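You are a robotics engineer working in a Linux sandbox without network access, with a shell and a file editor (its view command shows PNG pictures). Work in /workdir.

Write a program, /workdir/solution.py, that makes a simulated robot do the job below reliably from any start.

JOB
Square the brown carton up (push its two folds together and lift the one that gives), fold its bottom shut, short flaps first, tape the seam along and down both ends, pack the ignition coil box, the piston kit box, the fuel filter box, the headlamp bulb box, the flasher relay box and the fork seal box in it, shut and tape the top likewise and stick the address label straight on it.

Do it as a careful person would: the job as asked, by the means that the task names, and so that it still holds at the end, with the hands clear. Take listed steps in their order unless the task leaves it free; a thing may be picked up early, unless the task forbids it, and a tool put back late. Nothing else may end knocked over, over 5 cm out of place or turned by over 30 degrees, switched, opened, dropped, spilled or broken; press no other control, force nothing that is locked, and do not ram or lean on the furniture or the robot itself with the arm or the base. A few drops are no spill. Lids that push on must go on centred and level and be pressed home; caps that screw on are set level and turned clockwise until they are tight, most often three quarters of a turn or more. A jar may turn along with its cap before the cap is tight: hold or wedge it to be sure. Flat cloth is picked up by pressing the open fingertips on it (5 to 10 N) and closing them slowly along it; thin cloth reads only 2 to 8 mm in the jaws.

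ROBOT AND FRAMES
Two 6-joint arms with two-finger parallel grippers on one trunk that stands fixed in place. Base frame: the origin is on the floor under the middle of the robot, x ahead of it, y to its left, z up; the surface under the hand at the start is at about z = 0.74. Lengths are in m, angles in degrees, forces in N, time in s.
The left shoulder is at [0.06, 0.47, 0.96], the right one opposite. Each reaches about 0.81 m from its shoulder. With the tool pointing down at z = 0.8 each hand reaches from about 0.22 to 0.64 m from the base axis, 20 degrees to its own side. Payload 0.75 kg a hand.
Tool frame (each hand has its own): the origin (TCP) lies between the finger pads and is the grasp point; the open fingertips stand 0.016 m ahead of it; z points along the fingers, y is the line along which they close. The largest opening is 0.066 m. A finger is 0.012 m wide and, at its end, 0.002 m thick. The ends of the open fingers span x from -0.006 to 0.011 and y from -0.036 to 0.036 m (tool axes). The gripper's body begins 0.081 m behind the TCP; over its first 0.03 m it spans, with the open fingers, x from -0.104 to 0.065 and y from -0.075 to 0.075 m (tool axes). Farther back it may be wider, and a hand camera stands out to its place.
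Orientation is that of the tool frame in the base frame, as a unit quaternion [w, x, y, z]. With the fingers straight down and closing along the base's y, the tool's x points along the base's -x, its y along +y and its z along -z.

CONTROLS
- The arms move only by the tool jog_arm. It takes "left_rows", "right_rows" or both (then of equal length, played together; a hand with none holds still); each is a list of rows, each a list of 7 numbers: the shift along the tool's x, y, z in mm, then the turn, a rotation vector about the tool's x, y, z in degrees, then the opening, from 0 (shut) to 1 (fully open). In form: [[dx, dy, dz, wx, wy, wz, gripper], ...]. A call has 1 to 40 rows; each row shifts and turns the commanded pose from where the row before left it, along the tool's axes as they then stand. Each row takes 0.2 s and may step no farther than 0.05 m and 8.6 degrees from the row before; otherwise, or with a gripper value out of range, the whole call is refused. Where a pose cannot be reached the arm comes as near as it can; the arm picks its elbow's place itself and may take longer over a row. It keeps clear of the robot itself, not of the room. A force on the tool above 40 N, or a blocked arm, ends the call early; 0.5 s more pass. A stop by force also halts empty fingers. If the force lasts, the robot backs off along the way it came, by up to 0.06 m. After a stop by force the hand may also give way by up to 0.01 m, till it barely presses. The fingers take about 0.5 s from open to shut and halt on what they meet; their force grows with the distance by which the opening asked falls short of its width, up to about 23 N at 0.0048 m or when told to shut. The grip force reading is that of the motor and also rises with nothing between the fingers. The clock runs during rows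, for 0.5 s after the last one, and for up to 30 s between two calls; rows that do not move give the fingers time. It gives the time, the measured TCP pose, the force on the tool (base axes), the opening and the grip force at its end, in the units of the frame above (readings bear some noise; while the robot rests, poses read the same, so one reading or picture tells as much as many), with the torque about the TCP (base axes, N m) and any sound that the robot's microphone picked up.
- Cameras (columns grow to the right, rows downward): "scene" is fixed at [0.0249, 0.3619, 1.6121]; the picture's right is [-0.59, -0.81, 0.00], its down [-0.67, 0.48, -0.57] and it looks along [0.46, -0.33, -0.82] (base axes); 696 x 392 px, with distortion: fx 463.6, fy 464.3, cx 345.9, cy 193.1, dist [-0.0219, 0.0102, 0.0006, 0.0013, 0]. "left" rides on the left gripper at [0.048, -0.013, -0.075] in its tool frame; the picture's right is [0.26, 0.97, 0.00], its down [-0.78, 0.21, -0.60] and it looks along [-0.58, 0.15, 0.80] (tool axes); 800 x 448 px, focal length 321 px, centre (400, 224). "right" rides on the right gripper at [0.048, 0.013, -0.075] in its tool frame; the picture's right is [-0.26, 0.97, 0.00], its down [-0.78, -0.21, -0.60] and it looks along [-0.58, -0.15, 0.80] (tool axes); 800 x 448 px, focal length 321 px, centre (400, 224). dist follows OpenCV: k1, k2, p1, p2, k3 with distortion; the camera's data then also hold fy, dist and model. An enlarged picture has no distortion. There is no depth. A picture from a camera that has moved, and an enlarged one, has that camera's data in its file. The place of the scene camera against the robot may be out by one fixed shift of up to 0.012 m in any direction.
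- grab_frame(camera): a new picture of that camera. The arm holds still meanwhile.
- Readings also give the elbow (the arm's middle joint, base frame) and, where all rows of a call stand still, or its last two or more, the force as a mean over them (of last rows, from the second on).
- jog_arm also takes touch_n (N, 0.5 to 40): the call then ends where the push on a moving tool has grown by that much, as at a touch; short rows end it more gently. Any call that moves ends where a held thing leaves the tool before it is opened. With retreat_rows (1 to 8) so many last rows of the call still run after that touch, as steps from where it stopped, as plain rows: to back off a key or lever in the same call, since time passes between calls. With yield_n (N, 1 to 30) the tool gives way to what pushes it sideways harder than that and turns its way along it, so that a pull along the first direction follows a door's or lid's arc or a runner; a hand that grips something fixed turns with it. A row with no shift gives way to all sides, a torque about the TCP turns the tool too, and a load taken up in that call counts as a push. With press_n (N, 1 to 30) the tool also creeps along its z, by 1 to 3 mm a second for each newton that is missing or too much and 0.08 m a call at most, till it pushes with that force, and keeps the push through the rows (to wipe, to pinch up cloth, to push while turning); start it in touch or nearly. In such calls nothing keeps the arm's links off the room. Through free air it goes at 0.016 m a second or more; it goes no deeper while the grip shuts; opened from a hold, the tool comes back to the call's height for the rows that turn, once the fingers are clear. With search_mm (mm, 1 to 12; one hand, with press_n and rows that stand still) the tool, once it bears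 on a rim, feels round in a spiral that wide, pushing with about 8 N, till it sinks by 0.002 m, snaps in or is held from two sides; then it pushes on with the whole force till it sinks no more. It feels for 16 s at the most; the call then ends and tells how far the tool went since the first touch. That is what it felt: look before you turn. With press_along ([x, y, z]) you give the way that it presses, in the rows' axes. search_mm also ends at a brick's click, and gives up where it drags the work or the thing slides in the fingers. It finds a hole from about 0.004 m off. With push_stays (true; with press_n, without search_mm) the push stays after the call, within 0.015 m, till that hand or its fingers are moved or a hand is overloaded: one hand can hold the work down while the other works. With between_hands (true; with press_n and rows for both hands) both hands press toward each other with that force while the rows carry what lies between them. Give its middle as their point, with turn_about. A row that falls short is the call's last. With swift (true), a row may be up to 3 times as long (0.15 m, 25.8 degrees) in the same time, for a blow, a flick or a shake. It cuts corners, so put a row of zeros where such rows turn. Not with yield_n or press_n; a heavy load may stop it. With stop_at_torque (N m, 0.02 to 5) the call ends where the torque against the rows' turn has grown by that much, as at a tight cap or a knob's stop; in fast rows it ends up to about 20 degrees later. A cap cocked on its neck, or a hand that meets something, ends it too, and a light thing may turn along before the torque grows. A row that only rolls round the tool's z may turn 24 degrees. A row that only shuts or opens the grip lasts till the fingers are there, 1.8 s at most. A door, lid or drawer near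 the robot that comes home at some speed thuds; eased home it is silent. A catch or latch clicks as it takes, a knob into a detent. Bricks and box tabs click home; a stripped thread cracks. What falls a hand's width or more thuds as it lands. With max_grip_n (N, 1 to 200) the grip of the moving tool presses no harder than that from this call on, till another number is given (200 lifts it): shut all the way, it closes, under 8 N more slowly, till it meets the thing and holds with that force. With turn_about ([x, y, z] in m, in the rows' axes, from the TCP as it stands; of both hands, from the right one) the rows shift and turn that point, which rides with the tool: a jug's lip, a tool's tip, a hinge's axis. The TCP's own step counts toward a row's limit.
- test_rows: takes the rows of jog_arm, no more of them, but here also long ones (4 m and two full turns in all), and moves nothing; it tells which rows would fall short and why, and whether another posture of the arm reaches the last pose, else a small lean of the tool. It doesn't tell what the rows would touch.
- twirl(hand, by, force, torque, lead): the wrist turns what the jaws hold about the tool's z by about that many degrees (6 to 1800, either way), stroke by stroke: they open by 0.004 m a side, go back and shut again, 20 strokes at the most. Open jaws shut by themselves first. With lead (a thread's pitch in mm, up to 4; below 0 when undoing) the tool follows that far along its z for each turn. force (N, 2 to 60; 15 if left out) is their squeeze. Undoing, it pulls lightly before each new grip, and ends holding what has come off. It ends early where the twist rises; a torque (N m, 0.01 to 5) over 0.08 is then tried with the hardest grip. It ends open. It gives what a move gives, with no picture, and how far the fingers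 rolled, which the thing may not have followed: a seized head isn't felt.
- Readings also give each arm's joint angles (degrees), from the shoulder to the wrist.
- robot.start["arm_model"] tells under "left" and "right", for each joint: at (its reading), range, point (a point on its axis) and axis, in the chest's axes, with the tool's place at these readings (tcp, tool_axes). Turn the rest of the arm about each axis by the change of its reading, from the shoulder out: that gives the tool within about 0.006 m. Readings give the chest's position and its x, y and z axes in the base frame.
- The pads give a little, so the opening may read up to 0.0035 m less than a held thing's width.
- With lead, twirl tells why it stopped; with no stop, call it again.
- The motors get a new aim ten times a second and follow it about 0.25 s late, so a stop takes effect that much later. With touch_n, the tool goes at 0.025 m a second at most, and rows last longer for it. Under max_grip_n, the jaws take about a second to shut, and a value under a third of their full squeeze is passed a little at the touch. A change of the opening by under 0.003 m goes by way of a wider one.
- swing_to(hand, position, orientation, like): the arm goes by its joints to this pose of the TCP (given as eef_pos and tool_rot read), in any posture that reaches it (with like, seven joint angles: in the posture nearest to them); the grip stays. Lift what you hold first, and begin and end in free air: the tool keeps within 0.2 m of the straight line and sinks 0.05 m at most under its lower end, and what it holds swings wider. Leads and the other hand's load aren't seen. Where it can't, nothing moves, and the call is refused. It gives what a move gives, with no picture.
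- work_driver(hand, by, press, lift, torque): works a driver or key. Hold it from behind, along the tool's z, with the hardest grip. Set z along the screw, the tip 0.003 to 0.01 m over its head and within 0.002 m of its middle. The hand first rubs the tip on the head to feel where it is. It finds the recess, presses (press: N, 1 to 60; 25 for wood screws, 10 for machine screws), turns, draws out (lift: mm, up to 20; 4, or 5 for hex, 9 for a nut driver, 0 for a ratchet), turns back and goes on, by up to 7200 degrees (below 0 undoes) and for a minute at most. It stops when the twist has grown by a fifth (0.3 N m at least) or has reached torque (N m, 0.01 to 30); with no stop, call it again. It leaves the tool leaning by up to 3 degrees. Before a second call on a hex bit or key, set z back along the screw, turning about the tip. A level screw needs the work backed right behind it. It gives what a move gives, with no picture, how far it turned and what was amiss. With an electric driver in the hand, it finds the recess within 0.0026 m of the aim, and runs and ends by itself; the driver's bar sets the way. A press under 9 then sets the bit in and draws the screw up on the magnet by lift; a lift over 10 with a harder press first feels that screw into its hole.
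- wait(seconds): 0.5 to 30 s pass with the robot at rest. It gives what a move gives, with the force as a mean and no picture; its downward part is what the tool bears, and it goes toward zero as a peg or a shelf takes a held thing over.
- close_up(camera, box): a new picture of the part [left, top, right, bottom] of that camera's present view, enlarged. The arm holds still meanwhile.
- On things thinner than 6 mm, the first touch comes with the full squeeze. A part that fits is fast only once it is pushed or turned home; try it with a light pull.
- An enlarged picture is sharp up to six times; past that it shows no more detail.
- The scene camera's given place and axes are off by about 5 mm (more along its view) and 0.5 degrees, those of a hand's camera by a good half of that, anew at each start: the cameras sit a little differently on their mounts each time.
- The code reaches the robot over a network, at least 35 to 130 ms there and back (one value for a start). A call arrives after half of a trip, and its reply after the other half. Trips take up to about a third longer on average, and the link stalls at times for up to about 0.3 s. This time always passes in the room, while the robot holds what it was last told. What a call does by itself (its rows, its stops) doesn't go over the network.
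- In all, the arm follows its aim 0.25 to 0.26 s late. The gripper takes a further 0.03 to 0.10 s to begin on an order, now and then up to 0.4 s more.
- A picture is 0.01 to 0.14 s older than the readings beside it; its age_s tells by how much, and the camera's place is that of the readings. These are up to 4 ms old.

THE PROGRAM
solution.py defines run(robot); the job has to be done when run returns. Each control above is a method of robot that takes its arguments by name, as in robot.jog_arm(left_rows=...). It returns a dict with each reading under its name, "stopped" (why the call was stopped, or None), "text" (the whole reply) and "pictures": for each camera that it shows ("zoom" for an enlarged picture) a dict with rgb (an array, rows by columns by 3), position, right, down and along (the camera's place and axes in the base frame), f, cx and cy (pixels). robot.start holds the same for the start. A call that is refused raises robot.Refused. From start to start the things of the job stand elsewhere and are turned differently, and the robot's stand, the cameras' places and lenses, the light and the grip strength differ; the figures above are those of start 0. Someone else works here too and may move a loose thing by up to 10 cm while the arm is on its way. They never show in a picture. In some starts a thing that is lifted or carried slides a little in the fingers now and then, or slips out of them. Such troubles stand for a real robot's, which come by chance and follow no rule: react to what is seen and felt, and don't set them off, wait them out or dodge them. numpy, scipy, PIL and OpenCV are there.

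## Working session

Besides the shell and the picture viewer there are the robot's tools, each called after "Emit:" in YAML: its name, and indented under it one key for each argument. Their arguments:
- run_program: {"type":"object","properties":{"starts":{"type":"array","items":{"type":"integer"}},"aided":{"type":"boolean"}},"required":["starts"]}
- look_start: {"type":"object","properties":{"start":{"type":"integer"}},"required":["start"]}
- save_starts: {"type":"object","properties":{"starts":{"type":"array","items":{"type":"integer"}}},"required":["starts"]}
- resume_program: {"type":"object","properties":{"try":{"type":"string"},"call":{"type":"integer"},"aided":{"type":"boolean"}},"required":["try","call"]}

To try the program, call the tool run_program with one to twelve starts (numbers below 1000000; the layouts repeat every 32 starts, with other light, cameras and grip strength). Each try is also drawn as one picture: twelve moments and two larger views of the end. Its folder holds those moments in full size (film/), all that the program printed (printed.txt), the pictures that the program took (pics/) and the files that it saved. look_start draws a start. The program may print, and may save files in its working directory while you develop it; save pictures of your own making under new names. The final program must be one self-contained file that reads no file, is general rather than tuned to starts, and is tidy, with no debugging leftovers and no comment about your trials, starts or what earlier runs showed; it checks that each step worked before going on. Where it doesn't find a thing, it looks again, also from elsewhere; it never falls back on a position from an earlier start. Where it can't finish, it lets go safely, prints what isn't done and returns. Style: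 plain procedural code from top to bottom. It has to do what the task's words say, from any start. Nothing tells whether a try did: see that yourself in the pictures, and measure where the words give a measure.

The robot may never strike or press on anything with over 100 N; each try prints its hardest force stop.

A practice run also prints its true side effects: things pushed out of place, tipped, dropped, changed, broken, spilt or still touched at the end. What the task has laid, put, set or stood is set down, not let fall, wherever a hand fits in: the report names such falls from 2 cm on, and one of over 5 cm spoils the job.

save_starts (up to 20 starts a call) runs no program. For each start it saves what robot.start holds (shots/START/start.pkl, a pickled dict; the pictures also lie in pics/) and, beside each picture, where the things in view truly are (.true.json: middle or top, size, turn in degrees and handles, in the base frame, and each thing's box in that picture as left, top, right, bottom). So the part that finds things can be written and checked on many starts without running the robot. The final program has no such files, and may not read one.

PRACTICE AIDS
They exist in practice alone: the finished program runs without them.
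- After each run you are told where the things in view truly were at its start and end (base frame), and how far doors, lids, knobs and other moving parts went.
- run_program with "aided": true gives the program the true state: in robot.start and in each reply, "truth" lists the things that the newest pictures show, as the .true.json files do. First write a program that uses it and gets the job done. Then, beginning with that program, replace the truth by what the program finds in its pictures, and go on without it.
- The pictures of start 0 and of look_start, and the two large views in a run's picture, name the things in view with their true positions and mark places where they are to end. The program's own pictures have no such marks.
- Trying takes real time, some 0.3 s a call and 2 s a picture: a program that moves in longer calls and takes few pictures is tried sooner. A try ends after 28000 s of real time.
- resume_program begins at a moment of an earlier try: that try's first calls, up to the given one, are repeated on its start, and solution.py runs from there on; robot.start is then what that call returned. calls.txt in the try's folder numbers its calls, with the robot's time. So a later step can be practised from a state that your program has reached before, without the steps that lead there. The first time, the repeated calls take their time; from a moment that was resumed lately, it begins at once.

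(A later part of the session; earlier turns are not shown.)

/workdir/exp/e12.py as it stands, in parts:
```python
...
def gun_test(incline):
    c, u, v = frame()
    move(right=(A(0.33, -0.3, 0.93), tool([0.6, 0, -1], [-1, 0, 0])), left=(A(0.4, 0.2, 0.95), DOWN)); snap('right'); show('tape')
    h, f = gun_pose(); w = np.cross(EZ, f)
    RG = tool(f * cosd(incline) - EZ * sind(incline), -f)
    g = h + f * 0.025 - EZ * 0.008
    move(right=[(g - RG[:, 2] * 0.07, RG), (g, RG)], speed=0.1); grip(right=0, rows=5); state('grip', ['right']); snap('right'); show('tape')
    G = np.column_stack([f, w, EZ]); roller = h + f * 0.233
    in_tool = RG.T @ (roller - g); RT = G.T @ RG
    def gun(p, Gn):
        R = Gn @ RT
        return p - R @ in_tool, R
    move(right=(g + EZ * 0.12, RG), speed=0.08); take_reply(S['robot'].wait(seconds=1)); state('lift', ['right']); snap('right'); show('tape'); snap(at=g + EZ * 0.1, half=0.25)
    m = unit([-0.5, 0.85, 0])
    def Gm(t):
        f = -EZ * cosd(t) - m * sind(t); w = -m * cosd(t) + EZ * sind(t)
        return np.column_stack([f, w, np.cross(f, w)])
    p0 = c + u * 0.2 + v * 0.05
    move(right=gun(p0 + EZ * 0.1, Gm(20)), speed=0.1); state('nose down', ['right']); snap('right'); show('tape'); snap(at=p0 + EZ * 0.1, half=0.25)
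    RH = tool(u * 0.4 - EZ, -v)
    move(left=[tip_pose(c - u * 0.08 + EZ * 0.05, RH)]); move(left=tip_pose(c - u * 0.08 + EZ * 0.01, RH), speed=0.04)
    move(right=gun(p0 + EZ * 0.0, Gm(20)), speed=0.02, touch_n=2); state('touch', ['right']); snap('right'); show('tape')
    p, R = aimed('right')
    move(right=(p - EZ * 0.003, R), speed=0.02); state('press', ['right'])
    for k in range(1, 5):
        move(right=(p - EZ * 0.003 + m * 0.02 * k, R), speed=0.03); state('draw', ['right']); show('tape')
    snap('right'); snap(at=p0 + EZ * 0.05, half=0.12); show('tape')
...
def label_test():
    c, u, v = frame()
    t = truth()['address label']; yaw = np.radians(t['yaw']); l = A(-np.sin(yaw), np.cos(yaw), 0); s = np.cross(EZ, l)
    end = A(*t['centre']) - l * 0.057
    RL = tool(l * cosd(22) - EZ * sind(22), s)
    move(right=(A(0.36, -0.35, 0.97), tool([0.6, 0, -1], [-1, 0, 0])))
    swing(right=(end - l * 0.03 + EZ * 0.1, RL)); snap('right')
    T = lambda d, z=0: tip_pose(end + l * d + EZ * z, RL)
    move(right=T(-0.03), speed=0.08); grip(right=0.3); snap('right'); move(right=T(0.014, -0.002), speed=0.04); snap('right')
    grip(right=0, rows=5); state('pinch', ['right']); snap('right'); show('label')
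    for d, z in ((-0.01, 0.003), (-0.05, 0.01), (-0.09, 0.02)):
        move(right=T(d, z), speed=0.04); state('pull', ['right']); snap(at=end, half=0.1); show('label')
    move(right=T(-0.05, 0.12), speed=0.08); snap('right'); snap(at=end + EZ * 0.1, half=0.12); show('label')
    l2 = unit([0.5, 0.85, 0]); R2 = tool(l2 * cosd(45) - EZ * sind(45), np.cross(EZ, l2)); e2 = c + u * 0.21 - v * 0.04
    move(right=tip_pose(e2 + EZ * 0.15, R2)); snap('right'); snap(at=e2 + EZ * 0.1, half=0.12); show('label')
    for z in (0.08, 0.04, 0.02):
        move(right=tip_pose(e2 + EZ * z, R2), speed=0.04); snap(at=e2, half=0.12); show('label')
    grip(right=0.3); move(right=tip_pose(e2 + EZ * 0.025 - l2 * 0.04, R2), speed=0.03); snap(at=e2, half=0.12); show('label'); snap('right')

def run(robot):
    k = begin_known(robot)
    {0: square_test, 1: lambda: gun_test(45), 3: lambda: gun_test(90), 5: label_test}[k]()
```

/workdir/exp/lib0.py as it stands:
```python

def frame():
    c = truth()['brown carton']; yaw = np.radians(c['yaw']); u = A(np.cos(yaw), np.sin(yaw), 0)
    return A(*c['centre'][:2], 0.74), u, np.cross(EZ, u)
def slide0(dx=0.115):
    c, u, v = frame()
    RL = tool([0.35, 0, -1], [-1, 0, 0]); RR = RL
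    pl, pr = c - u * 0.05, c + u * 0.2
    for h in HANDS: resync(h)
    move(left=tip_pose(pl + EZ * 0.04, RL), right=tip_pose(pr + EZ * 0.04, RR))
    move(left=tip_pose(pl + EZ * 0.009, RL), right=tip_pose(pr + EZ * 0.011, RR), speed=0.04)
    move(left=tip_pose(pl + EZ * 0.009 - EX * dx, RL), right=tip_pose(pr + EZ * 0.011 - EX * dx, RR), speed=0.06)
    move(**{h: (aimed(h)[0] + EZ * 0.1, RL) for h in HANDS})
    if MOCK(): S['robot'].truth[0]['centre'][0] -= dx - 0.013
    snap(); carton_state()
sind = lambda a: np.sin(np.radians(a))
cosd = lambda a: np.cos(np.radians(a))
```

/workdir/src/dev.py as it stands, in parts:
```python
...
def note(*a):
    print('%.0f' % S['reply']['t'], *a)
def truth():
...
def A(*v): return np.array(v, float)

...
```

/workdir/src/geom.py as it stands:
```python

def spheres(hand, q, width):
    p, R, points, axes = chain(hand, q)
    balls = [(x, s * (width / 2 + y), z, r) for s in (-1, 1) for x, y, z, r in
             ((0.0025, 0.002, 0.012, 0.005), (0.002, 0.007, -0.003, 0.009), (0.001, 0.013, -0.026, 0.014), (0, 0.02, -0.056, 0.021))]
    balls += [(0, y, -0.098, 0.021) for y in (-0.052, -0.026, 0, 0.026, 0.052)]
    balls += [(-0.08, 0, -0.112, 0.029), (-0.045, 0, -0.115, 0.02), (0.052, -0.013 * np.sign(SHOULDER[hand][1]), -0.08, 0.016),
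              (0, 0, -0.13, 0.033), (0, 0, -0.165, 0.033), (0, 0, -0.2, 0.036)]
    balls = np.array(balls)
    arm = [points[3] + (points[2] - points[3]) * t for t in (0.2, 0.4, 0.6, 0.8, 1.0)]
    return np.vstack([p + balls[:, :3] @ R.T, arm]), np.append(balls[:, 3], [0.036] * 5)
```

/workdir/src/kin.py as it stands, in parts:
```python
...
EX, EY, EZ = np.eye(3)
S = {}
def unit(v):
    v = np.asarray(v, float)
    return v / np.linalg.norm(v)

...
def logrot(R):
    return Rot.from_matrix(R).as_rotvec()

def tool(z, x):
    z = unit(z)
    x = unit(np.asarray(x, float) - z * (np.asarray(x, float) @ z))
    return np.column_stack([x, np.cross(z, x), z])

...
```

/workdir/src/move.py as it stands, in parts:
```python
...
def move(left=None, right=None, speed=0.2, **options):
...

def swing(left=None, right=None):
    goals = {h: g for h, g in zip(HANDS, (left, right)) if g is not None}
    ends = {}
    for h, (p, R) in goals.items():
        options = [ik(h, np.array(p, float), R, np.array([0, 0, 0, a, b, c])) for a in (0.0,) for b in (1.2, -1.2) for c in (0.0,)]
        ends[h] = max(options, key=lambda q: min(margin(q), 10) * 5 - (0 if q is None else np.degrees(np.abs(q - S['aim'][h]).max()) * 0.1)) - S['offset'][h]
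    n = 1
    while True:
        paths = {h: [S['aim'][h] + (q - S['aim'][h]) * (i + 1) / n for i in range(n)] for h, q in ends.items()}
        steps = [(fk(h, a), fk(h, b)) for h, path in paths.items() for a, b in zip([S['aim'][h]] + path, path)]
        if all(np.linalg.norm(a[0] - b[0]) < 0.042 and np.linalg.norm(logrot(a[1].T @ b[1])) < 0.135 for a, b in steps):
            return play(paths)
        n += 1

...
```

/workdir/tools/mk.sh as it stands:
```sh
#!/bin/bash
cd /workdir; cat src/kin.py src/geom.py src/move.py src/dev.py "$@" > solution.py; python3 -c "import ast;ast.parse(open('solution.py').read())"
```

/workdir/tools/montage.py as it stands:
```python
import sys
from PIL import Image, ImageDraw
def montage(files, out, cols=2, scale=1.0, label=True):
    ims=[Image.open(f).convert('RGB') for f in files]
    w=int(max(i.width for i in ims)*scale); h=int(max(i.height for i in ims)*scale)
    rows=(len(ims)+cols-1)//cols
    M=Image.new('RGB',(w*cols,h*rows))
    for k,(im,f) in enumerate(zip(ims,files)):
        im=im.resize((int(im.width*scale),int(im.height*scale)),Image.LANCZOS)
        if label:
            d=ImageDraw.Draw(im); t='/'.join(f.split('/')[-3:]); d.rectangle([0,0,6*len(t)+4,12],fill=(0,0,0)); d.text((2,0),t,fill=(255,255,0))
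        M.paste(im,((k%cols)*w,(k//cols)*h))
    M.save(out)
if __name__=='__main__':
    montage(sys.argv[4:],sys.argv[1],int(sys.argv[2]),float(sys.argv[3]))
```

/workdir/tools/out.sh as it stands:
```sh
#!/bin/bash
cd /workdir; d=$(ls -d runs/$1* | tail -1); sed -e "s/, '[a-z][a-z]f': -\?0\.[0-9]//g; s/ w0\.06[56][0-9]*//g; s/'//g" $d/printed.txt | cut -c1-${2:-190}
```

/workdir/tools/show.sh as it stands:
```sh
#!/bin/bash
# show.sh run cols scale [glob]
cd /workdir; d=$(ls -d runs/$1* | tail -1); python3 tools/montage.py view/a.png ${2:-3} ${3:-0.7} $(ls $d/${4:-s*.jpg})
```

```bash
cd /workdir && python3 - <<'E'
s=open('exp/e12.py').read()
s=s.replace("RG = tool(f * cosd(incline) - EZ * sind(incline), -f)","RG = tool(f * cosd(incline) - EZ * sind(incline), f)")
s=s.replace("    move(right=[(g - RG[:, 2] * 0.07, RG), (g, RG)], speed=0.1)","    swing(right=(g - RG[:, 2] * 0.1, RG)); move(right=(g, RG), speed=0.1)")
s=s.replace("    move(right=gun(p0 + EZ * 0.1, Gm(20)), speed=0.1); state","    move(right=(g + EZ * 0.25 + A(0.03, 0.05, 0), RG), speed=0.1); swing(right=gun(p0 + EZ * 0.15, Gm(20)), speed=0.5); move(right=gun(p0 + EZ * 0.05, Gm(20)), speed=0.1); state")
s=s.replace("gun_test(45)","gun_test(58)").replace("m = unit([-0.5, 0.85, 0])","m = unit([-0.6, 0.8, 0])").replace("p0 = c + u * 0.2 + v * 0.05","p0 = c + u * 0.2 + v * 0.08")
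s=s.replace("RL = tool(l * cosd(22) - EZ * sind(22), s)","RL = tool(l * cosd(35) - EZ * sind(35), s)")
s=s.replace("((-0.01, 0.003), (-0.05, 0.01), (-0.09, 0.02))","((0.004, 0.005), (-0.01, 0.02), (-0.025, 0.05))").replace("T(-0.05, 0.12)","T(-0.0, 0.15)")
open('exp/e12.py','w').write(s)
s=open('src/move.py').read()
s=s.replace("def swing(left=None, right=None):","def swing(left=None, right=None, speed=1.0):").replace("< 0.042 and np.linalg.norm(logrot(a[1].T @ b[1])) < 0.135","< 0.042 * speed and np.linalg.norm(logrot(a[1].T @ b[1])) < 0.135 * speed")
open('src/move.py','w').write(s)
E
tools/mk.sh exp/lib0.py exp/e12.py; for s in 1 3 5; do python3 tools/mock.py $s 2>&1 | grep -E "WARN|mock ok|Error|line .*test"; done
```

```text
WARN call 3 {'right body': -16} | gun_test swing(right=(g - RG[:, 2] * 0.1, RG)); move(right=(g, RG), speed=0.1);
WARN call 4 {'right body': -13} | gun_test swing(right=(g - RG[:, 2] * 0.1, RG)); move(right=(g, RG), speed=0.1);
WARN call 5 {'right body': -9} | gun_test move(right=(g + EZ * 0.12, RG), speed=0.08); take_reply(S['robot'].wai
WARN call 19 {'right q5': -1} | gun_test move(right=gun(p1, Gm(t)), speed=0.05); state('tilt %d' % t, ['right']
WARN call 20 {'right q5': -4} | gun_test move(right=gun(p1, Gm(t)), speed=0.05); state('tilt %d' % t, ['right']
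mock ok, t=48
WARN call 8 {'right q5': -7} | gun_test move(right=(g + EZ * 0.25 + A(0.03, 0.05, 0), RG), speed=0.1); swing(r
mock ok, t=49
WARN call 2 {'right q5': -6} | label_test swing(right=(end - l * 0.03 + EZ * 0.1, RL)); snap('right')
WARN call 11 {'right jump': -49, 'right q5': -6} | label_test move(right=tip_pose(e2 + EZ * 0.15, R2)); snap('right'); snap(at=e2 + 
mock ok, t=29
```

```bash
cd /workdir && sed -i 's/gun_test(58)/gun_test(62)/; s/    move(right=tip_pose(e2 + EZ \* 0.15, R2)); snap/    swing(right=tip_pose(e2 + EZ * 0.18, R2), speed=0.5); snap/' exp/e12.py && tools/mk.sh exp/lib0.py exp/e12.py; for s in 5; do python3 tools/mock.py $s 2>&1 | grep -E "WARN|mock ok|Error|line .*test"; done
```

```text
WARN call 2 {'right q5': -6} | label_test swing(right=(end - l * 0.03 + EZ * 0.1, RL)); snap('right')
WARN call 11 {'right q5': -8} | label_test swing(right=tip_pose(e2 + EZ * 0.18, R2), speed=0.5); snap('right'); s
mock ok, t=31
```

Emit:
run_program:
  starts: [0,1,3,5]
  aided: true

```text
start 0: the program ran to its end; ended at 45 s after 29 calls; force stops 0; side effects: post carton back bottom is still touched; picture: runs/024_start0/film.png
truly, at the start (base frame, m): brown carton middle [0.494, 0.052, 0.742], turned -93.0 degrees; ignition coil box middle [0.557, 0.345, 0.764], turned -90.0 degrees; brown carton inside top [0.45, 0.055, 0.818], turned -93.0 degrees; piston kit box middle [0.37, 0.365, 0.765], turned -88.0 degrees; fuel filter box middle [0.462, 0.358, 0.762], turned -95.0 degrees; headlamp bulb box middle [0.458, 0.248, 0.763], turned -89.0 degrees; flasher relay box middle [0.552, 0.235, 0.763], turned -96.0 degrees; fork seal box middle [0.366, 0.259, 0.756], turned -94.0 degrees; address label middle [0.454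, -0.464, 0.815], turned -107.0 degrees; brown carton back bottom flap middle [0.396, -0.092, 0.751], turned to 0.0 degrees (shut 90.0, open 0.0); order tray middle [0.46, 0.303, 0.746], turned -92.0 degrees; brown carton front bottom flap middle [0.405, 0.057, 0.742], turned to 0.0 degrees (shut 90.0, open 0.0); brown carton left bottom flap middle [0.411, 0.092, 0.748], turned to 0.0 degrees (shut 90.0, open 0.0); new pad pin middle [0.537, 0.508, 0.766], turned 35.0 degrees; brown carton back wall middle [0.485, -0.098, 0.751], turned to 178.0 degrees (shut 90.0, open 0.0); brown carton left wall middle [0.496, 0.087, 0.748], turned to 2.0 degrees (shut 90.0, open 0.0)
truly, at the end (base frame, m): brown carton middle [0.55, 0.035, 0.744], turned -97.0 degrees; ignition coil box middle [0.557, 0.345, 0.764], turned -90.0 degrees; brown carton inside top [0.506, 0.042, 0.821], turned -97.0 degrees; piston kit box middle [0.37, 0.365, 0.765], turned -88.0 degrees; fuel filter box middle [0.462, 0.358, 0.762], turned -95.0 degrees; headlamp bulb box middle [0.458, 0.248, 0.763], turned -89.0 degrees; flasher relay box middle [0.552, 0.235, 0.763], turned -96.0 degrees; fork seal box middle [0.366, 0.259, 0.756], turned -94.0 degrees; address label middle [0.454, -0.464, 0.815], turned -107.0 degrees; brown carton back bottom flap middle [0.444, -0.102, 0.753], turned to 4.0 degrees (shut 90.0, open 0.0); brown carton front bottom flap middle [0.462, 0.046, 0.744], turned to 0.2 degrees (shut 90.0, open 0.0); brown carton right bottom flap middle [0.444, -0.138, 0.748], turned to -3.4 degrees (shut 90.0, open 0.0); brown carton left bottom flap middle [0.47, 0.081, 0.749], turned to 0.1 degrees (shut 90.0, open 0.0); red tape gun middle [0.416, -0.321, 0.769], turned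 0.0 degrees; brown carton right wall middle [0.528, -0.148, 0.75], turned to 2.0 degrees (shut 90.0, open 0.0); brown carton back wall middle [0.532, -0.113, 0.756], turned to 178.0 degrees (shut 90.0, open 0.0)
truly, parts that move: brown carton back bottom flap turns from 90 (shut) to 0 (open) degrees: 0 at the start, -15.4 to 4 on the way, 4 at the end; brown carton front bottom flap turns from 90 (shut) to 0 (open) degrees: 0 at the start, -0.1 to 0.2 on the way, 0.2 at the end; brown carton left bottom flap turns from 90 (shut) to 0 (open) degrees: 0 at the start, 0 to 0.2 on the way, 0.1 at the end; brown carton back wall turns from 90 (shut) to 0 (open) degrees: 178 at the start, 175.5 to 178 on the way, 178 at the end; brown carton left wall turns from 90 (shut) to 0 (open) degrees: 2 at the start, 2 to 4.5 on the way, 2 at the end; brown carton back top flap turns from 90 (shut) to 0 (open) degrees: 0 at the start, 0 to 0 on the way, 0 at the end; brown carton right bottom flap turns from 90 (shut) to 0 (open) degrees: 0.5 at the start, -3.4 to 0.5 on the way, -3.4 at the end; brown carton right wall turns from 90 (shut) to 0 (open) degrees: 2 at the start, 2 to 2 on the way, 2 at the end
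r p[ 0.458 -0.17   0.784] e[2.5 0.6 1.6] F[0.8, 1.0, -3.2] w0.0657
30    carton ([0.55, 0.036, 0.743], -97.0, 1) {'bbf': 2.3, 'fbf': 0.2, 'bw': 178.0, 'lbf': 0.1, 'btf': 0.0, 'lw': 2.0}
32 lift 10 l p[ 0.407 -0.025  0.765] e[ 0.8 -9.9 15.8] F[-6.6, 6.6, 16.2] w0.0368 r p[ 0.455 -0.168  0.794] e[-0.6  0.5 -0.5] F[0.4, -0.2, -3.3] w0.0658
32    carton ([0.55, 0.036, 0.744], -97.0, 1) {'bbf': 3.9, 'fbf': 0.2, 'bw': 178.0, 'lbf': 0.1, 'lw': 2.0, 'btf': 0.0}
33 lift 15 l p[ 0.407 -0.025  0.765] e[  0.9 -10.1  15.7] F[-5.6, 7.1, 15.2] w0.0370 r p[ 0.457 -0.166  0.806] e[ 0.6 -0.3 -1.1] F[-0.2, -0.7, -3.1] w0.0658
33    carton ([0.55, 0.036, 0.744], -97.0, 1) {'bbf': 4.0, 'fbf': 0.2, 'bw': 178.0, 'lbf': 0.1, 'lw': 2.0, 'btf': 0.0}
34 lift 20 l p[ 0.407 -0.025  0.765] e[  1.  -10.1  15.7] F[-6.6, 6.2, 14.6] w0.0370 r p[ 0.457 -0.162  0.818] e[ 0.5 -0.2 -1.2] F[-0.3, -0.3, -3.2] w0.0658
34    carton ([0.55, 0.036, 0.744], -97.0, 1) {'bbf': 4.0, 'fbf': 0.2, 'bw': 178.0, 'lbf': 0.1, 'lw': 2.0, 'btf': 0.0}
36 lift 30 l p[ 0.407 -0.025  0.765] e[  1.  -10.3  15.7] F[-6.3, 6.1, 14.5] w0.0370 r p[ 0.458 -0.151  0.842] e[-0.6  0.1 -0. ] F[-0.1, 0.2, -3.3] w0.0658
36    carton ([0.55, 0.036, 0.744], -97.0, 1) {'bbf': 4.0, 'fbf': 0.2, 'bw': 178.0, 'lbf': 0.1, 'lw': 2.0, 'btf': 0.0}
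38 lift 40 l p[ 0.407 -0.025  0.765] e[  1.1 -10.3  15.7] F[-6.7, 6.7, 14.5] w0.0370 r p[ 0.461 -0.137  0.863] e[ 0.1 -0.   0.3] F[-0.4, -0.4, -3.2] w0.0658
38    carton ([0.55, 0.036, 0.744], -97.0, 1) {'bbf': 4.0, 'fbf': 0.2, 'lbf': 0.1, 'bw': 178.0, 'lw': 2.0, 'btf': 0.0}
38    carton ([0.55, 0.036, 0.744], -97.0, 1) {'bbf': 4.0, 'fbf': 0.2, 'lbf': 0.1, 'bw': 178.0, 'lw': 2.0, 'btf': 0.0}
41 back 20 l p[ 0.407 -0.025  0.764] e[  1.2 -10.5  15.6] F[-4.9, 5.9, 13.9] w0.0370 r p[ 0.457 -0.162  0.819] e[ 0.7 -0.2 -0.2] F[1.1, 0.2, 2.0] w0.0658
41    carton ([0.55, 0.036, 0.744], -97.0, 1) {'bbf': 4.0, 'fbf': 0.2, 'bw': 178.0, 'lbf': 0.1, 'lw': 2.0, 'btf': 0.0}
43 back 10 l p[ 0.407 -0.025  0.764] e[  1.2 -10.5  15.6] F[-5.8, 5.9, 13.8] w0.0369 r p[ 0.456 -0.168  0.794] e[ 0.7  0.9 -0.2] F[1.1, 1.0, 1.9] w0.0658
43    carton ([0.55, 0.035, 0.744], -97.0, 1) {'bbf': 4.0, 'fbf': 0.2, 'bw': 178.0, 'lbf': 0.1, 'btf': 0.0, 'lw': 2.0}
45 release l p[ 0.407 -0.025  0.765] e[  1.1 -10.7  15.9] F[-4.4, 5.6, 14.6] w0.0369 r p[ 0.451 -0.209  0.855] e[ 1.5 -0.8  0.5] F[0.3, 0.1, -3.1] w0.0658
45    carton ([0.55, 0.035, 0.744], -97.0, 1) {'bbf': 4.0, 'fbf': 0.2, 'lbf': 0.1, 'bw': 178.0, 'lw': 2.0, 'btf': 0.0}

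start 1: the program ran to its end; ended at 54 s after 45 calls; force stops 0; side effects: post gun is still touched; picture: runs/024_start1/film.png
truly, at the start (base frame, m): brown carton middle [0.46, 0.05, 0.742], turned -90.0 degrees; ignition coil box middle [0.557, 0.342, 0.764], turned -96.0 degrees; brown carton inside top [0.415, 0.05, 0.818], turned -90.0 degrees; piston kit box middle [0.374, 0.379, 0.765], turned -94.0 degrees; fuel filter box middle [0.464, 0.364, 0.762], turned -101.0 degrees; headlamp bulb box middle [0.45, 0.255, 0.763], turned -95.0 degrees; flasher relay box middle [0.543, 0.232, 0.763], turned -102.0 degrees; fork seal box middle [0.36, 0.274, 0.756], turned -100.0 degrees; address label middle [0.538, -0.474, 0.815], turned -98.0 degrees; order tray middle [0.457, 0.309, 0.746], turned -98.0 degrees; brown carton back bottom flap middle [0.371, -0.1, 0.751], turned to 0.0 degrees (shut 90.0, open 0.0); new pad pin middle [0.537, 0.508, 0.766], turned 35.0 degrees; brown carton front bottom flap middle [0.371, 0.05, 0.742], turned to 0.0 degrees (shut 90.0, open 0.0); brown carton left bottom flap middle [0.375, 0.085, 0.748], turned to 0.0 degrees (shut 90.0, open 0.0); brown carton left wall middle [0.46, 0.085, 0.748], turned to 2.0 degrees (shut 90.0, open 0.0); brown carton back wall middle [0.46, -0.1, 0.751], turned to 178.0 degrees (shut 90.0, open 0.0)
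truly, at the end (base frame, m): brown carton middle [0.46, 0.05, 0.742], turned -90.0 degrees; ignition coil box middle [0.557, 0.342, 0.764], turned -96.0 degrees; brown carton inside top [0.415, 0.05, 0.818], turned -90.0 degrees; piston kit box middle [0.374, 0.379, 0.765], turned -94.0 degrees; fuel filter box middle [0.464, 0.364, 0.762], turned -101.0 degrees; headlamp bulb box middle [0.45, 0.255, 0.763], turned -95.0 degrees; flasher relay box middle [0.543, 0.232, 0.763], turned -102.0 degrees; fork seal box middle [0.36, 0.274, 0.756], turned -100.0 degrees; address label middle [0.538, -0.474, 0.815], turned -98.0 degrees; brown carton left wall middle [0.46, 0.085, 0.748], turned to 2.0 degrees (shut 90.0, open 0.0); red tape gun middle [0.521, -0.1, 0.921], turned 52.0 degrees; brown carton left top flap middle [0.545, 0.085, 0.748], turned to 0.0 degrees (shut 90.0, open 0.0); brown carton left bottom flap middle [0.375, 0.085, 0.748], turned to 0.0 degrees (shut 90.0, open 0.0); brown carton front top flap middle [0.549, 0.05, 0.742], turned to 0.0 degrees (shut 90.0, open 0.0); brown carton front bottom flap middle [0.371, 0.05, 0.742], turned to -0.0 degrees (shut 90.0, open 0.0); order tray middle [0.457, 0.309, 0.746], turned -98.0 degrees
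truly, parts that move: brown carton back bottom flap turns from 90 (shut) to 0 (open) degrees: 0 at the start, 0 to 0 on the way, 0 at the end; brown carton front bottom flap turns from 90 (shut) to 0 (open) degrees: 0 at the start, 0 to 0 on the way, -0 at the end; brown carton left bottom flap turns from 90 (shut) to 0 (open) degrees: 0 at the start, 0 to 0 on the way, 0 at the end; brown carton left wall turns from 90 (shut) to 0 (open) degrees: 2 at the start, 2 to 2 on the way, 2 at the end; brown carton back wall turns from 90 (shut) to 0 (open) degrees: 178 at the start, 178 to 178 on the way, 178 at the end; brown carton left top flap turns from 90 (shut) to 0 (open) degrees: 0 at the start, 0 to 0 on the way, 0 at the end; brown carton right wall turns from 90 (shut) to 0 (open) degrees: 2 at the start, 2 to 2 on the way, 2 at the end; brown carton right bottom flap turns from 90 (shut) to 0 (open) degrees: -0 at the start, -0 to -0 on the way, -0 at the end
: [0.744, 1.075], 'handles': [[0.481, -0.091, 0.985]]}
37 press r p[ 0.501 -0.087  0.966] e[-0.6  0.7  2.6] F[-1.6, -0.4, 3.9] w0.0217
38 draw r p[ 0.493 -0.074  0.966] e[ 3.6 -2.2  3.4] F[-1.6, -3.3, 2.8] w0.0217
38    red tape gun {'centre': [0.528, -0.094, 0.91], 'yaw': -4.0, 'tilt': 110, 'foot_top_z': [0.744, 1.075], 'handles': [[0.473, -0.078, 0.985]]}
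40 draw r p[ 0.482 -0.059  0.967] e[ 4.  -3.   3.6] F[-1.6, -3.8, 1.6] w0.0217
40    red tape gun {'centre': [0.517, -0.079, 0.91], 'yaw': -4.0, 'tilt': 110, 'foot_top_z': [0.745, 1.075], 'handles': [[0.461, -0.062, 0.985]]}
41 draw r p[ 0.469 -0.042  0.967] e[ 3.  -2.   3.5] F[-1.2, -4.4, 2.5] w0.0217
41    red tape gun {'centre': [0.504, -0.062, 0.91], 'yaw': -4.0, 'tilt': 110, 'foot_top_z': [0.745, 1.075], 'handles': [[0.448, -0.046, 0.985]]}
42 draw r p[ 0.458 -0.026  0.966] e[ 3.9 -1.7  3. ] F[-2.4, -4.5, 3.1] w0.0217
42    red tape gun {'centre': [0.493, -0.046, 0.91], 'yaw': -5.0, 'tilt': 110, 'foot_top_z': [0.745, 1.076], 'handles': [[0.437, -0.029, 0.985]]}
42    red tape gun {'centre': [0.493, -0.046, 0.91], 'yaw': -5.0, 'tilt': 110, 'foot_top_z': [0.745, 1.076], 'handles': [[0.437, -0.029, 0.985]]}
44 raise r p[ 0.454 -0.025  0.975] e[  0.4  -1.  -11.4] F[0.9, 1.0, -6.5] w0.0217
45 raise r p[ 0.453 -0.024  0.994] e[ -0.9  -0.4 -11.8] F[0.3, 1.0, -6.6] w0.0217
45    red tape gun {'centre': [0.485, -0.045, 0.936], 'yaw': -5.0, 'tilt': 109, 'foot_top_z': [0.77, 1.102], 'handles': [[0.433, -0.028, 1.013]]}
48 tilt 0 r p[ 0.496 -0.085  1.007] e[  2.3  -1.9 -11.5] F[4.2, 4.5, -4.9] w0.0217
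48    red tape gun {'centre': [0.516, -0.087, 0.939], 'yaw': 37.0, 'tilt': 111, 'foot_top_z': [0.785, 1.093], 'handles': [[0.479, -0.094, 1.026]]}
49 stopped right hand out of reach, approached as far as the arm can: row 3 (row 3: the arm can't take that pose from this posture; short by 0.009 m and 2.0 degr
51 tilt -20 r p[ 0.507 -0.103  0.996] e[-0.1 -2.1 -8.3] F[-1.0, -0.9, -1.8] w0.0217
51    red tape gun {'centre': [0.522, -0.1, 0.926], 'yaw': 50.0, 'tilt': 110, 'foot_top_z': [0.767, 1.086], 'handles': [[0.49, -0.112, 1.015]]}
52 stopped right hand out of reach, approached as far as the arm can: row 1 (row 1: the arm can't take that pose from this posture; short by 0.011 m and 3.0 degr
54 tilt -40 r p[ 0.507 -0.103  0.99 ] e[-0.2 -0.  -5.9] F[-2.8, -3.1, -2.8] w0.0217
54    red tape gun {'centre': [0.521, -0.1, 0.921], 'yaw': 52.0, 'tilt': 110, 'foot_top_z': [0.76, 1.081], 'handles': [[0.491, -0.112, 1.01]]}

start 3: the program ran to its end; ended at 52 s after 42 calls; force stops 0; side effects: post gun is still touched; picture: runs/024_start3/film.png
truly, at the start (base frame, m): brown carton middle [0.426, 0.034, 0.742], turned -91.0 degrees; ignition coil box middle [0.537, 0.35, 0.764], turned -94.0 degrees; brown carton inside top [0.382, 0.035, 0.818], turned -91.0 degrees; piston kit box middle [0.353, 0.382, 0.765], turned -92.0 degrees; fuel filter box middle [0.444, 0.37, 0.762], turned -99.0 degrees; headlamp bulb box middle [0.433, 0.26, 0.763], turned -93.0 degrees; flasher relay box middle [0.526, 0.241, 0.763], turned -100.0 degrees; fork seal box middle [0.342, 0.276, 0.756], turned -98.0 degrees; address label middle [0.415, -0.481, 0.815], turned -84.0 degrees; brown carton back bottom flap middle [0.334, -0.113, 0.751], turned to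 0.0 degrees (shut 90.0, open 0.0); brown carton right bottom flap middle [0.337, -0.149, 0.744], turned to -0.0 degrees (shut 90.0, open 0.0); brown carton front bottom flap middle [0.338, 0.036, 0.742], turned to 0.0 degrees (shut 90.0, open 0.0); brown carton left bottom flap middle [0.342, 0.071, 0.748], turned to 0.0 degrees (shut 90.0, open 0.0); brown carton back wall middle [0.423, -0.116, 0.751], turned to 178.0 degrees (shut 90.0, open 0.0); order tray middle [0.438, 0.315, 0.746], turned -96.0 degrees; new pad pin middle [0.537, 0.508, 0.766], turned 35.0 degrees
truly, at the end (base frame, m): brown carton middle [0.426, 0.034, 0.742], turned -91.0 degrees; ignition coil box middle [0.537, 0.35, 0.764], turned -94.0 degrees; brown carton inside top [0.382, 0.035, 0.818], turned -91.0 degrees; piston kit box middle [0.353, 0.382, 0.765], turned -92.0 degrees; fuel filter box middle [0.444, 0.37, 0.762], turned -99.0 degrees; headlamp bulb box middle [0.433, 0.26, 0.763], turned -93.0 degrees; flasher relay box middle [0.526, 0.241, 0.763], turned -100.0 degrees; fork seal box middle [0.342, 0.276, 0.756], turned -98.0 degrees; address label middle [0.415, -0.481, 0.815], turned -84.0 degrees; brown carton left wall middle [0.427, 0.069, 0.748], turned to 2.0 degrees (shut 90.0, open 0.0); brown carton left top flap middle [0.512, 0.067, 0.748], turned to 0.0 degrees (shut 90.0, open 0.0); red tape gun middle [0.532, -0.165, 0.897], turned 89.0 degrees; brown carton left bottom flap middle [0.342, 0.071, 0.748], turned to 0.0 degrees (shut 90.0, open 0.0); brown carton front top flap middle [0.515, 0.032, 0.742], turned to 0.0 degrees (shut 90.0, open 0.0); brown carton front bottom flap middle [0.337, 0.036, 0.742], turned to 0.0 degrees (shut 90.0, open 0.0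); order tray middle [0.438, 0.315, 0.746], turned -96.0 degrees
truly, parts that move: brown carton back bottom flap turns from 90 (shut) to 0 (open) degrees: 0 at the start, 0 to 0 on the way, 0 at the end; brown carton right bottom flap turns from 90 (shut) to 0 (open) degrees: -0 at the start, -0 to -0 on the way, -0 at the end; brown carton front bottom flap turns from 90 (shut) to 0 (open) degrees: 0 at the start, 0 to 0 on the way, 0 at the end; brown carton left bottom flap turns from 90 (shut) to 0 (open) degrees: 0 at the start, 0 to 0 on the way, 0 at the end; brown carton back wall turns from 90 (shut) to 0 (open) degrees: 178 at the start, 178 to 178 on the way, 178 at the end; brown carton left wall turns from 90 (shut) to 0 (open) degrees: 2 at the start, 2 to 2 on the way, 2 at the end; brown carton right wall turns from 90 (shut) to 0 (open) degrees: 2 at the start, 2 to 2 on the way, 2 at the end; brown carton left top flap turns from 90 (shut) to 0 (open) degrees: 0 at the start, 0 to 0 on the way, 0 at the end
pped in row 5 (right hand): the force on the tool changed by as much as was asked; the commanded pose now lies on the row's line, as far along as t
36 touch r p[ 0.464 -0.104  0.968] e[ 0.1  0.1 -0.3] F[-1.5, -2.4, 1.3] w0.0217
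36    red tape gun {'centre': [0.506, -0.118, 0.903], 'yaw': 11.0, 'tilt': 119, 'foot_top_z': [0.744, 1.061], 'handles': [[0.444, -0.116, 0.975]]}
36 press r p[ 0.464 -0.104  0.968] e[-0.2  0.2  2.1] F[-0.8, -2.2, 2.1] w0.0217
38 draw r p[ 0.454 -0.09   0.967] e[ 2.2 -1.4  1.9] F[-2.2, -3.2, 0.4] w0.0217
38    red tape gun {'centre': [0.496, -0.104, 0.902], 'yaw': 11.0, 'tilt': 119, 'foot_top_z': [0.744, 1.06], 'handles': [[0.434, -0.101, 0.974]]}
39 draw r p[ 0.442 -0.074  0.967] e[ 2.  -1.8  1.9] F[-1.0, -2.5, 0.7] w0.0217
39    red tape gun {'centre': [0.484, -0.088, 0.902], 'yaw': 11.0, 'tilt': 119, 'foot_top_z': [0.744, 1.06], 'handles': [[0.422, -0.085, 0.974]]}
40 draw r p[ 0.429 -0.058  0.967] e[ 0.8 -1.8  1.7] F[-1.2, -2.2, 1.1] w0.0217
40    red tape gun {'centre': [0.471, -0.071, 0.902], 'yaw': 12.0, 'tilt': 120, 'foot_top_z': [0.744, 1.06], 'handles': [[0.409, -0.069, 0.974]]}
42 draw r p[ 0.417 -0.042  0.967] e[ 0.8 -2.1  1.6] F[-3.1, -3.6, 0.3] w0.0217
42    red tape gun {'centre': [0.459, -0.056, 0.902], 'yaw': 12.0, 'tilt': 120, 'foot_top_z': [0.744, 1.06], 'handles': [[0.397, -0.054, 0.974]]}
42    red tape gun {'centre': [0.459, -0.056, 0.902], 'yaw': 12.0, 'tilt': 120, 'foot_top_z': [0.744, 1.06], 'handles': [[0.397, -0.054, 0.974]]}
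43 raise r p[ 0.413 -0.039  0.98 ] e[-2.8  0.8 -8.9] F[0.8, 1.3, -8.5] w0.0217
44 raise r p[ 0.414 -0.039  0.996] e[ -1.7   1.4 -12.4] F[-0.4, 0.3, -8.2] w0.0217
44    red tape gun {'centre': [0.455, -0.053, 0.93], 'yaw': 13.0, 'tilt': 118, 'foot_top_z': [0.771, 1.089], 'handles': [[0.395, -0.051, 1.004]]}
47 tilt 0 r p[ 0.454 -0.1    1.009] e[ -1.2  -2.6 -11.3] F[2.7, 2.0, -7.6] w0.0217
47    red tape gun {'centre': [0.48, -0.097, 0.934], 'yaw': 42.0, 'tilt': 118, 'foot_top_z': [0.782, 1.086], 'handles': [[0.437, -0.113, 1.017]]}
49 tilt -20 r p[ 0.497 -0.154  0.999] e[-1.  -0.4 -8.5] F[-0.5, -0.5, -1.9] w0.0217
49    red tape gun {'centre': [0.508, -0.133, 0.923], 'yaw': 72.0, 'tilt': 115, 'foot_top_z': [0.761, 1.085], 'handles': [[0.482, -0.169, 1.007]]}
51 tilt -40 r p[ 0.536 -0.206  0.966] e[ 0.4 -1.8 -5.7] F[-2.7, -0.6, -2.5] w0.0217
51    red tape gun {'centre': [0.532, -0.165, 0.897], 'yaw': 89.0, 'tilt': 109, 'foot_top_z': [0.742, 1.052], 'handles': [[0.523, -0.223, 0.972]]}

start 5: the program ran to its end; ended at 36 s after 36 calls; force stops 1, the hardest at 40 N; side effects: post gun is still touched; picture: runs/024_start5/film.png
truly, at the start (base frame, m): brown carton middle [0.41, 0.05, 0.742], turned -90.0 degrees; ignition coil box middle [0.526, 0.341, 0.764], turned -87.0 degrees; brown carton inside top [0.365, 0.05, 0.818], turned -90.0 degrees; piston kit box middle [0.339, 0.352, 0.765], turned -85.0 degrees; fuel filter box middle [0.431, 0.35, 0.762], turned -92.0 degrees; headlamp bulb box middle [0.433, 0.24, 0.763], turned -86.0 degrees; flasher relay box middle [0.528, 0.231, 0.763], turned -93.0 degrees; fork seal box middle [0.34, 0.246, 0.756], turned -91.0 degrees; address label middle [0.455, -0.461, 0.815], turned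 -93.0 degrees; new pad pin middle [0.487, 0.508, 0.766], turned 35.0 degrees; order tray middle [0.432, 0.295, 0.746], turned -89.0 degrees; new brake pad middle [0.55, 0.485, 0.783], turned -90.0 degrees; pad holder middle [0.525, 0.51, 0.753], turned -90.0 degrees; new brake pad middle [0.55, 0.535, 0.783], turned -90.0 degrees; brown carton back bottom flap middle [0.321, -0.1, 0.751], turned to 0.0 degrees (shut 90.0, open 0.0); brown carton front bottom flap middle [0.321, 0.05, 0.742], turned to 0.0 degrees (shut 90.0, open 0.0)
truly, at the end (base frame, m): brown carton middle [0.401, 0.033, 0.742], turned -90.0 degrees; ignition coil box middle [0.526, 0.341, 0.764], turned -87.0 degrees; brown carton inside top [0.357, 0.033, 0.818], turned -90.0 degrees; piston kit box middle [0.339, 0.352, 0.765], turned -85.0 degrees; fuel filter box middle [0.431, 0.35, 0.762], turned -92.0 degrees; headlamp bulb box middle [0.433, 0.24, 0.763], turned -86.0 degrees; flasher relay box middle [0.528, 0.231, 0.763], turned -93.0 degrees; fork seal box middle [0.34, 0.246, 0.756], turned -91.0 degrees; address label middle [0.377, -0.15, 0.754], turned -31.0 degrees; brown carton right bottom flap middle [0.316, -0.152, 0.745], turned to 0.5 degrees (shut 90.0, open 0.0); brown carton back bottom flap middle [0.313, -0.116, 0.751], turned to -0.1 degrees (shut 90.0, open 0.0); brown carton back wall middle [0.401, -0.117, 0.751], turned to 178.0 degrees (shut 90.0, open 0.0); red tape gun middle [0.403, -0.294, 0.769], turned 7.0 degrees; brown carton back top flap middle [0.49, -0.117, 0.751], turned to 0.0 degrees (shut 90.0, open 0.0); brown carton front bottom flap middle [0.313, 0.033, 0.742], turned to 0.4 degrees (shut 90.0, open 0.0); new pad pin middle [0.487, 0.508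, 0.766], turned 35.0 degrees
truly, parts that move: brown carton back bottom flap turns from 90 (shut) to 0 (open) degrees: 0 at the start, -0.1 to 0 on the way, -0.1 at the end; brown carton front bottom flap turns from 90 (shut) to 0 (open) degrees: 0 at the start, 0 to 0.4 on the way, 0.4 at the end; brown carton right bottom flap turns from 90 (shut) to 0 (open) degrees: -0 at the start, -0 to 0.5 on the way, 0.5 at the end; brown carton back wall turns from 90 (shut) to 0 (open) degrees: 178 at the start, 178 to 178 on the way, 178 at the end; brown carton back top flap turns from 90 (shut) to 0 (open) degrees: 0 at the start, 0 to 0 on the way, 0 at the end
14 stopped stopped in row 2 (right hand): the force on the tool passed its limit at 40 N (the readings are from after the stop); the commanded pose is now the me
15 pinch r p[ 0.406 -0.46   0.837] e[1.9 0.1 3.7] F[-15.5, -1.1, 16.5] w0.0001
15    address label {'centre': [0.46, -0.461, 0.825], 'yaw': -93.0, 'tilt': 0, 'foot_top_z': [0.815, 0.835]}
15    label feeder {'centre': [0.481, -0.462, 0.777], 'yaw': -93.0, 'tilt': 0, 'foot_top_z': [0.74, 0.815]}
16 pull r p[ 0.397 -0.46   0.838] e[7.9 0.  9. ] F[5.7, -1.3, 5.1] w0.0001
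16    address label {'centre': [0.446, -0.461, 0.834], 'yaw': -93.0, 'tilt': 32, 'foot_top_z': [0.815, 0.853]}
16    label feeder {'centre': [0.481, -0.462, 0.777], 'yaw': -93.0, 'tilt': 0, 'foot_top_z': [0.74, 0.815]}
18 pull r p[ 0.375 -0.459  0.844] e[0.5 0.1 0. ] F[2.2, -0.5, -3.9] w0.0000
18    address label {'centre': [0.429, -0.46, 0.828], 'yaw': -93.0, 'tilt': 7, 'foot_top_z': [0.815, 0.842]}
18    label feeder {'centre': [0.481, -0.462, 0.777], 'yaw': -93.0, 'tilt': 0, 'foot_top_z': [0.74, 0.815]}
19 pull r p[ 0.359 -0.458  0.874] e[-0.5  0.3  0.2] F[2.5, -0.9, -2.5] w0.0000
19    address label {'centre': [0.409, -0.459, 0.843], 'yaw': -93.0, 'tilt': 30, 'foot_top_z': [0.815, 0.872]}
19    label feeder {'centre': [0.481, -0.462, 0.777], 'yaw': -93.0, 'tilt': 0, 'foot_top_z': [0.74, 0.815]}
22    address label {'centre': [0.426, -0.461, 0.933], 'yaw': -93.0, 'tilt': 48, 'foot_top_z': [0.892, 0.973]}
22    label feeder {'centre': [0.481, -0.462, 0.777], 'yaw': -93.0, 'tilt': 0, 'foot_top_z': [0.74, 0.815]}
26    address label {'centre': [0.383, -0.14, 0.883], 'yaw': -31.0, 'tilt': 55, 'foot_top_z': [0.837, 0.928]}
29    address label {'centre': [0.387, -0.133, 0.791], 'yaw': -31.0, 'tilt': 42, 'foot_top_z': [0.753, 0.829]}
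31    address label {'centre': [0.39, -0.126, 0.77], 'yaw': -31.0, 'tilt': 9, 'foot_top_z': [0.753, 0.788]}
32    address label {'centre': [0.395, -0.122, 0.763], 'yaw': -31.0, 'tilt': 4, 'foot_top_z': [0.749, 0.776]}
36    address label {'centre': [0.377, -0.15, 0.755], 'yaw': -31.0, 'tilt': 0, 'foot_top_z': [0.753, 0.757]}
```

```bash
cd /workdir && python3 - <<'E'
s=open('src/dev.py').read()
s=s.replace("    print('%.0f' % S['reply']['t'], *a)","    with open('log.txt', 'a') as f: print('%.0f' % S['reply']['t'], *a, file=f)")
open('src/dev.py','w').write(s)
s=open('tools/out.sh').read()
s=s.replace("$d/printed.txt","$(ls $d/log.txt 2>/dev/null) $d/printed.txt")
open('tools/out.sh','w').write(s)
E
tools/out.sh 024_start0 | head -24; tools/show.sh 024_start0 3 0.6; cp view/a.png view/b.png; tools/show.sh 024_start3 4 0.5
```

```text
8 low l p[ 0.363 -0.07   0.782] e[ 0.9 -0.8 -0. ] F[-2.1, 5.2, 1.2] r p[ 0.483 -0.161  0.774] e[-0.3  5.9  7.6] F[-2.6, -0.2, 15.0]
10 in l p[ 0.378 -0.072  0.781] e[-4.7 -2.4 -1.6] F[-3.2, 7.9, 2.3] r p[ 0.483 -0.161  0.774] e[-0.2  5.8  7.5] F[-3.5, -0.2, 15.0]
12 flap 15 l p[ 0.378 -0.07   0.789] e[-4.8 -0.6 -6.6] F[1.1, -8.4, -5.8] r p[ 0.483 -0.161  0.774] e[-0.2  5.8  7.5] F[-2.2, -1.3, 16.0]
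12    carton ([0.494, 0.052, 0.746], -94.0, 2) {bbf: -4.8, bw: 178.0, lw: 2.0}
13 flap 30 l p[ 0.38  -0.071  0.801] e[-10.2  -0.5 -12.5] F[-1.9, -0.5, -6.6] r p[ 0.484 -0.161  0.775] e[0.3 6.1 8.2] F[-2.8, -0.9, 17.3] w0.0649
13    carton ([0.497, 0.052, 0.75], -94.0, 4) {bbf: -9.8, bw: 175.9, lw: 4.1}
14 flap 45 l p[ 0.388 -0.073  0.815] e[-14.3  -2.  -14.7] F[-4.7, 2.0, -5.8] r p[ 0.488 -0.164  0.776] e[4.4 2.8 9.6] F[-1.7, -1.2, 15.8]
14    carton ([0.509, 0.047, 0.776], -96.0, 10) {bbf: -10.2, bw: 175.5, lw: 4.5}
16 flap 60 l p[ 0.402 -0.077  0.832] e[-16.4  -5.6  -9. ] F[-9.2, 12.9, -1.6] r p[ 0.493 -0.169  0.778] e[ 9.6 -2.3 11.2] F[0.1, -1.4, 14.1]
16    carton ([0.527, 0.036, 0.799], -99.0, 15) {bbf: -15.4, bw: 175.5, lw: 4.5}
16    carton ([0.528, 0.036, 0.799], -99.0, 15) {bbf: -15.4, bw: 175.5}
19    carton ([0.527, 0.042, 0.746], -99.0, 2) {bw: 178.0}
25 root l p[ 0.402 -0.02   0.767] e[-3.5 -4.9  1.9] F[-3.8, 4.6, 5.8] w0.0363 r p[ 0.454 -0.188  0.797] e[ 2.9  7.5 10.6] F[0.0, 3.1, 13.5] w0.0641
25    carton ([0.546, 0.038, 0.742], -98.0, 0) {bbf: 0.5, bw: 178.0, lw: 2.0}
27 pressed l p[ 0.406 -0.024  0.765] e[ 0.5 -9.3 15.9] F[-6.5, 7.0, 15.8] w0.0370 r p[ 0.454 -0.18   0.789] e[ 2.4 15.3 20.2] F[-2.7, 3.5, 23.8] w0.0632
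27    carton ([0.549, 0.037, 0.744], -97.0, 1) {bbf: 3.6, bw: 178.0, lw: 2.0}
29 under l p[ 0.406 -0.025  0.766] e[  0.7 -10.3  16.9] F[-8.6, 9.7, 19.6] w0.0375 r p[ 0.459 -0.17   0.78 ] e[ 4.1  1.  10.2] F[-8.6, -6.7, 17.6]
30 lift 5 l p[ 0.407 -0.025  0.765] e[  0.9 -10.2  16.4] F[-6.4, 8.3, 17.2] w0.0372 r p[ 0.458 -0.17   0.784] e[2.5 0.6 1.6] F[0.8, 1.0, -3.2]
30    carton ([0.55, 0.036, 0.743], -97.0, 1) {bbf: 2.3, bw: 178.0, lw: 2.0}
32 lift 10 l p[ 0.407 -0.025  0.765] e[ 0.8 -9.9 15.8] F[-6.6, 6.6, 16.2] w0.0368 r p[ 0.455 -0.168  0.794] e[-0.6  0.5 -0.5] F[0.4, -0.2, -3.3]
32    carton ([0.55, 0.036, 0.744], -97.0, 1) {bbf: 3.9, bw: 178.0, lw: 2.0}
33 lift 15 l p[ 0.407 -0.025  0.765] e[  0.9 -10.1  15.7] F[-5.6, 7.1, 15.2] w0.0370 r p[ 0.457 -0.166  0.806] e[ 0.6 -0.3 -1.1] F[-0.2, -0.7, -3.1]
33    carton ([0.55, 0.036, 0.744], -97.0, 1) {bbf: 4.0, bw: 178.0, lw: 2.0}
34 lift 20 l p[ 0.407 -0.025  0.765] e[  1.  -10.1  15.7] F[-6.6, 6.2, 14.6] w0.0370 r p[ 0.457 -0.162  0.818] e[ 0.5 -0.2 -1.2] F[-0.3, -0.3, -3.2]
```

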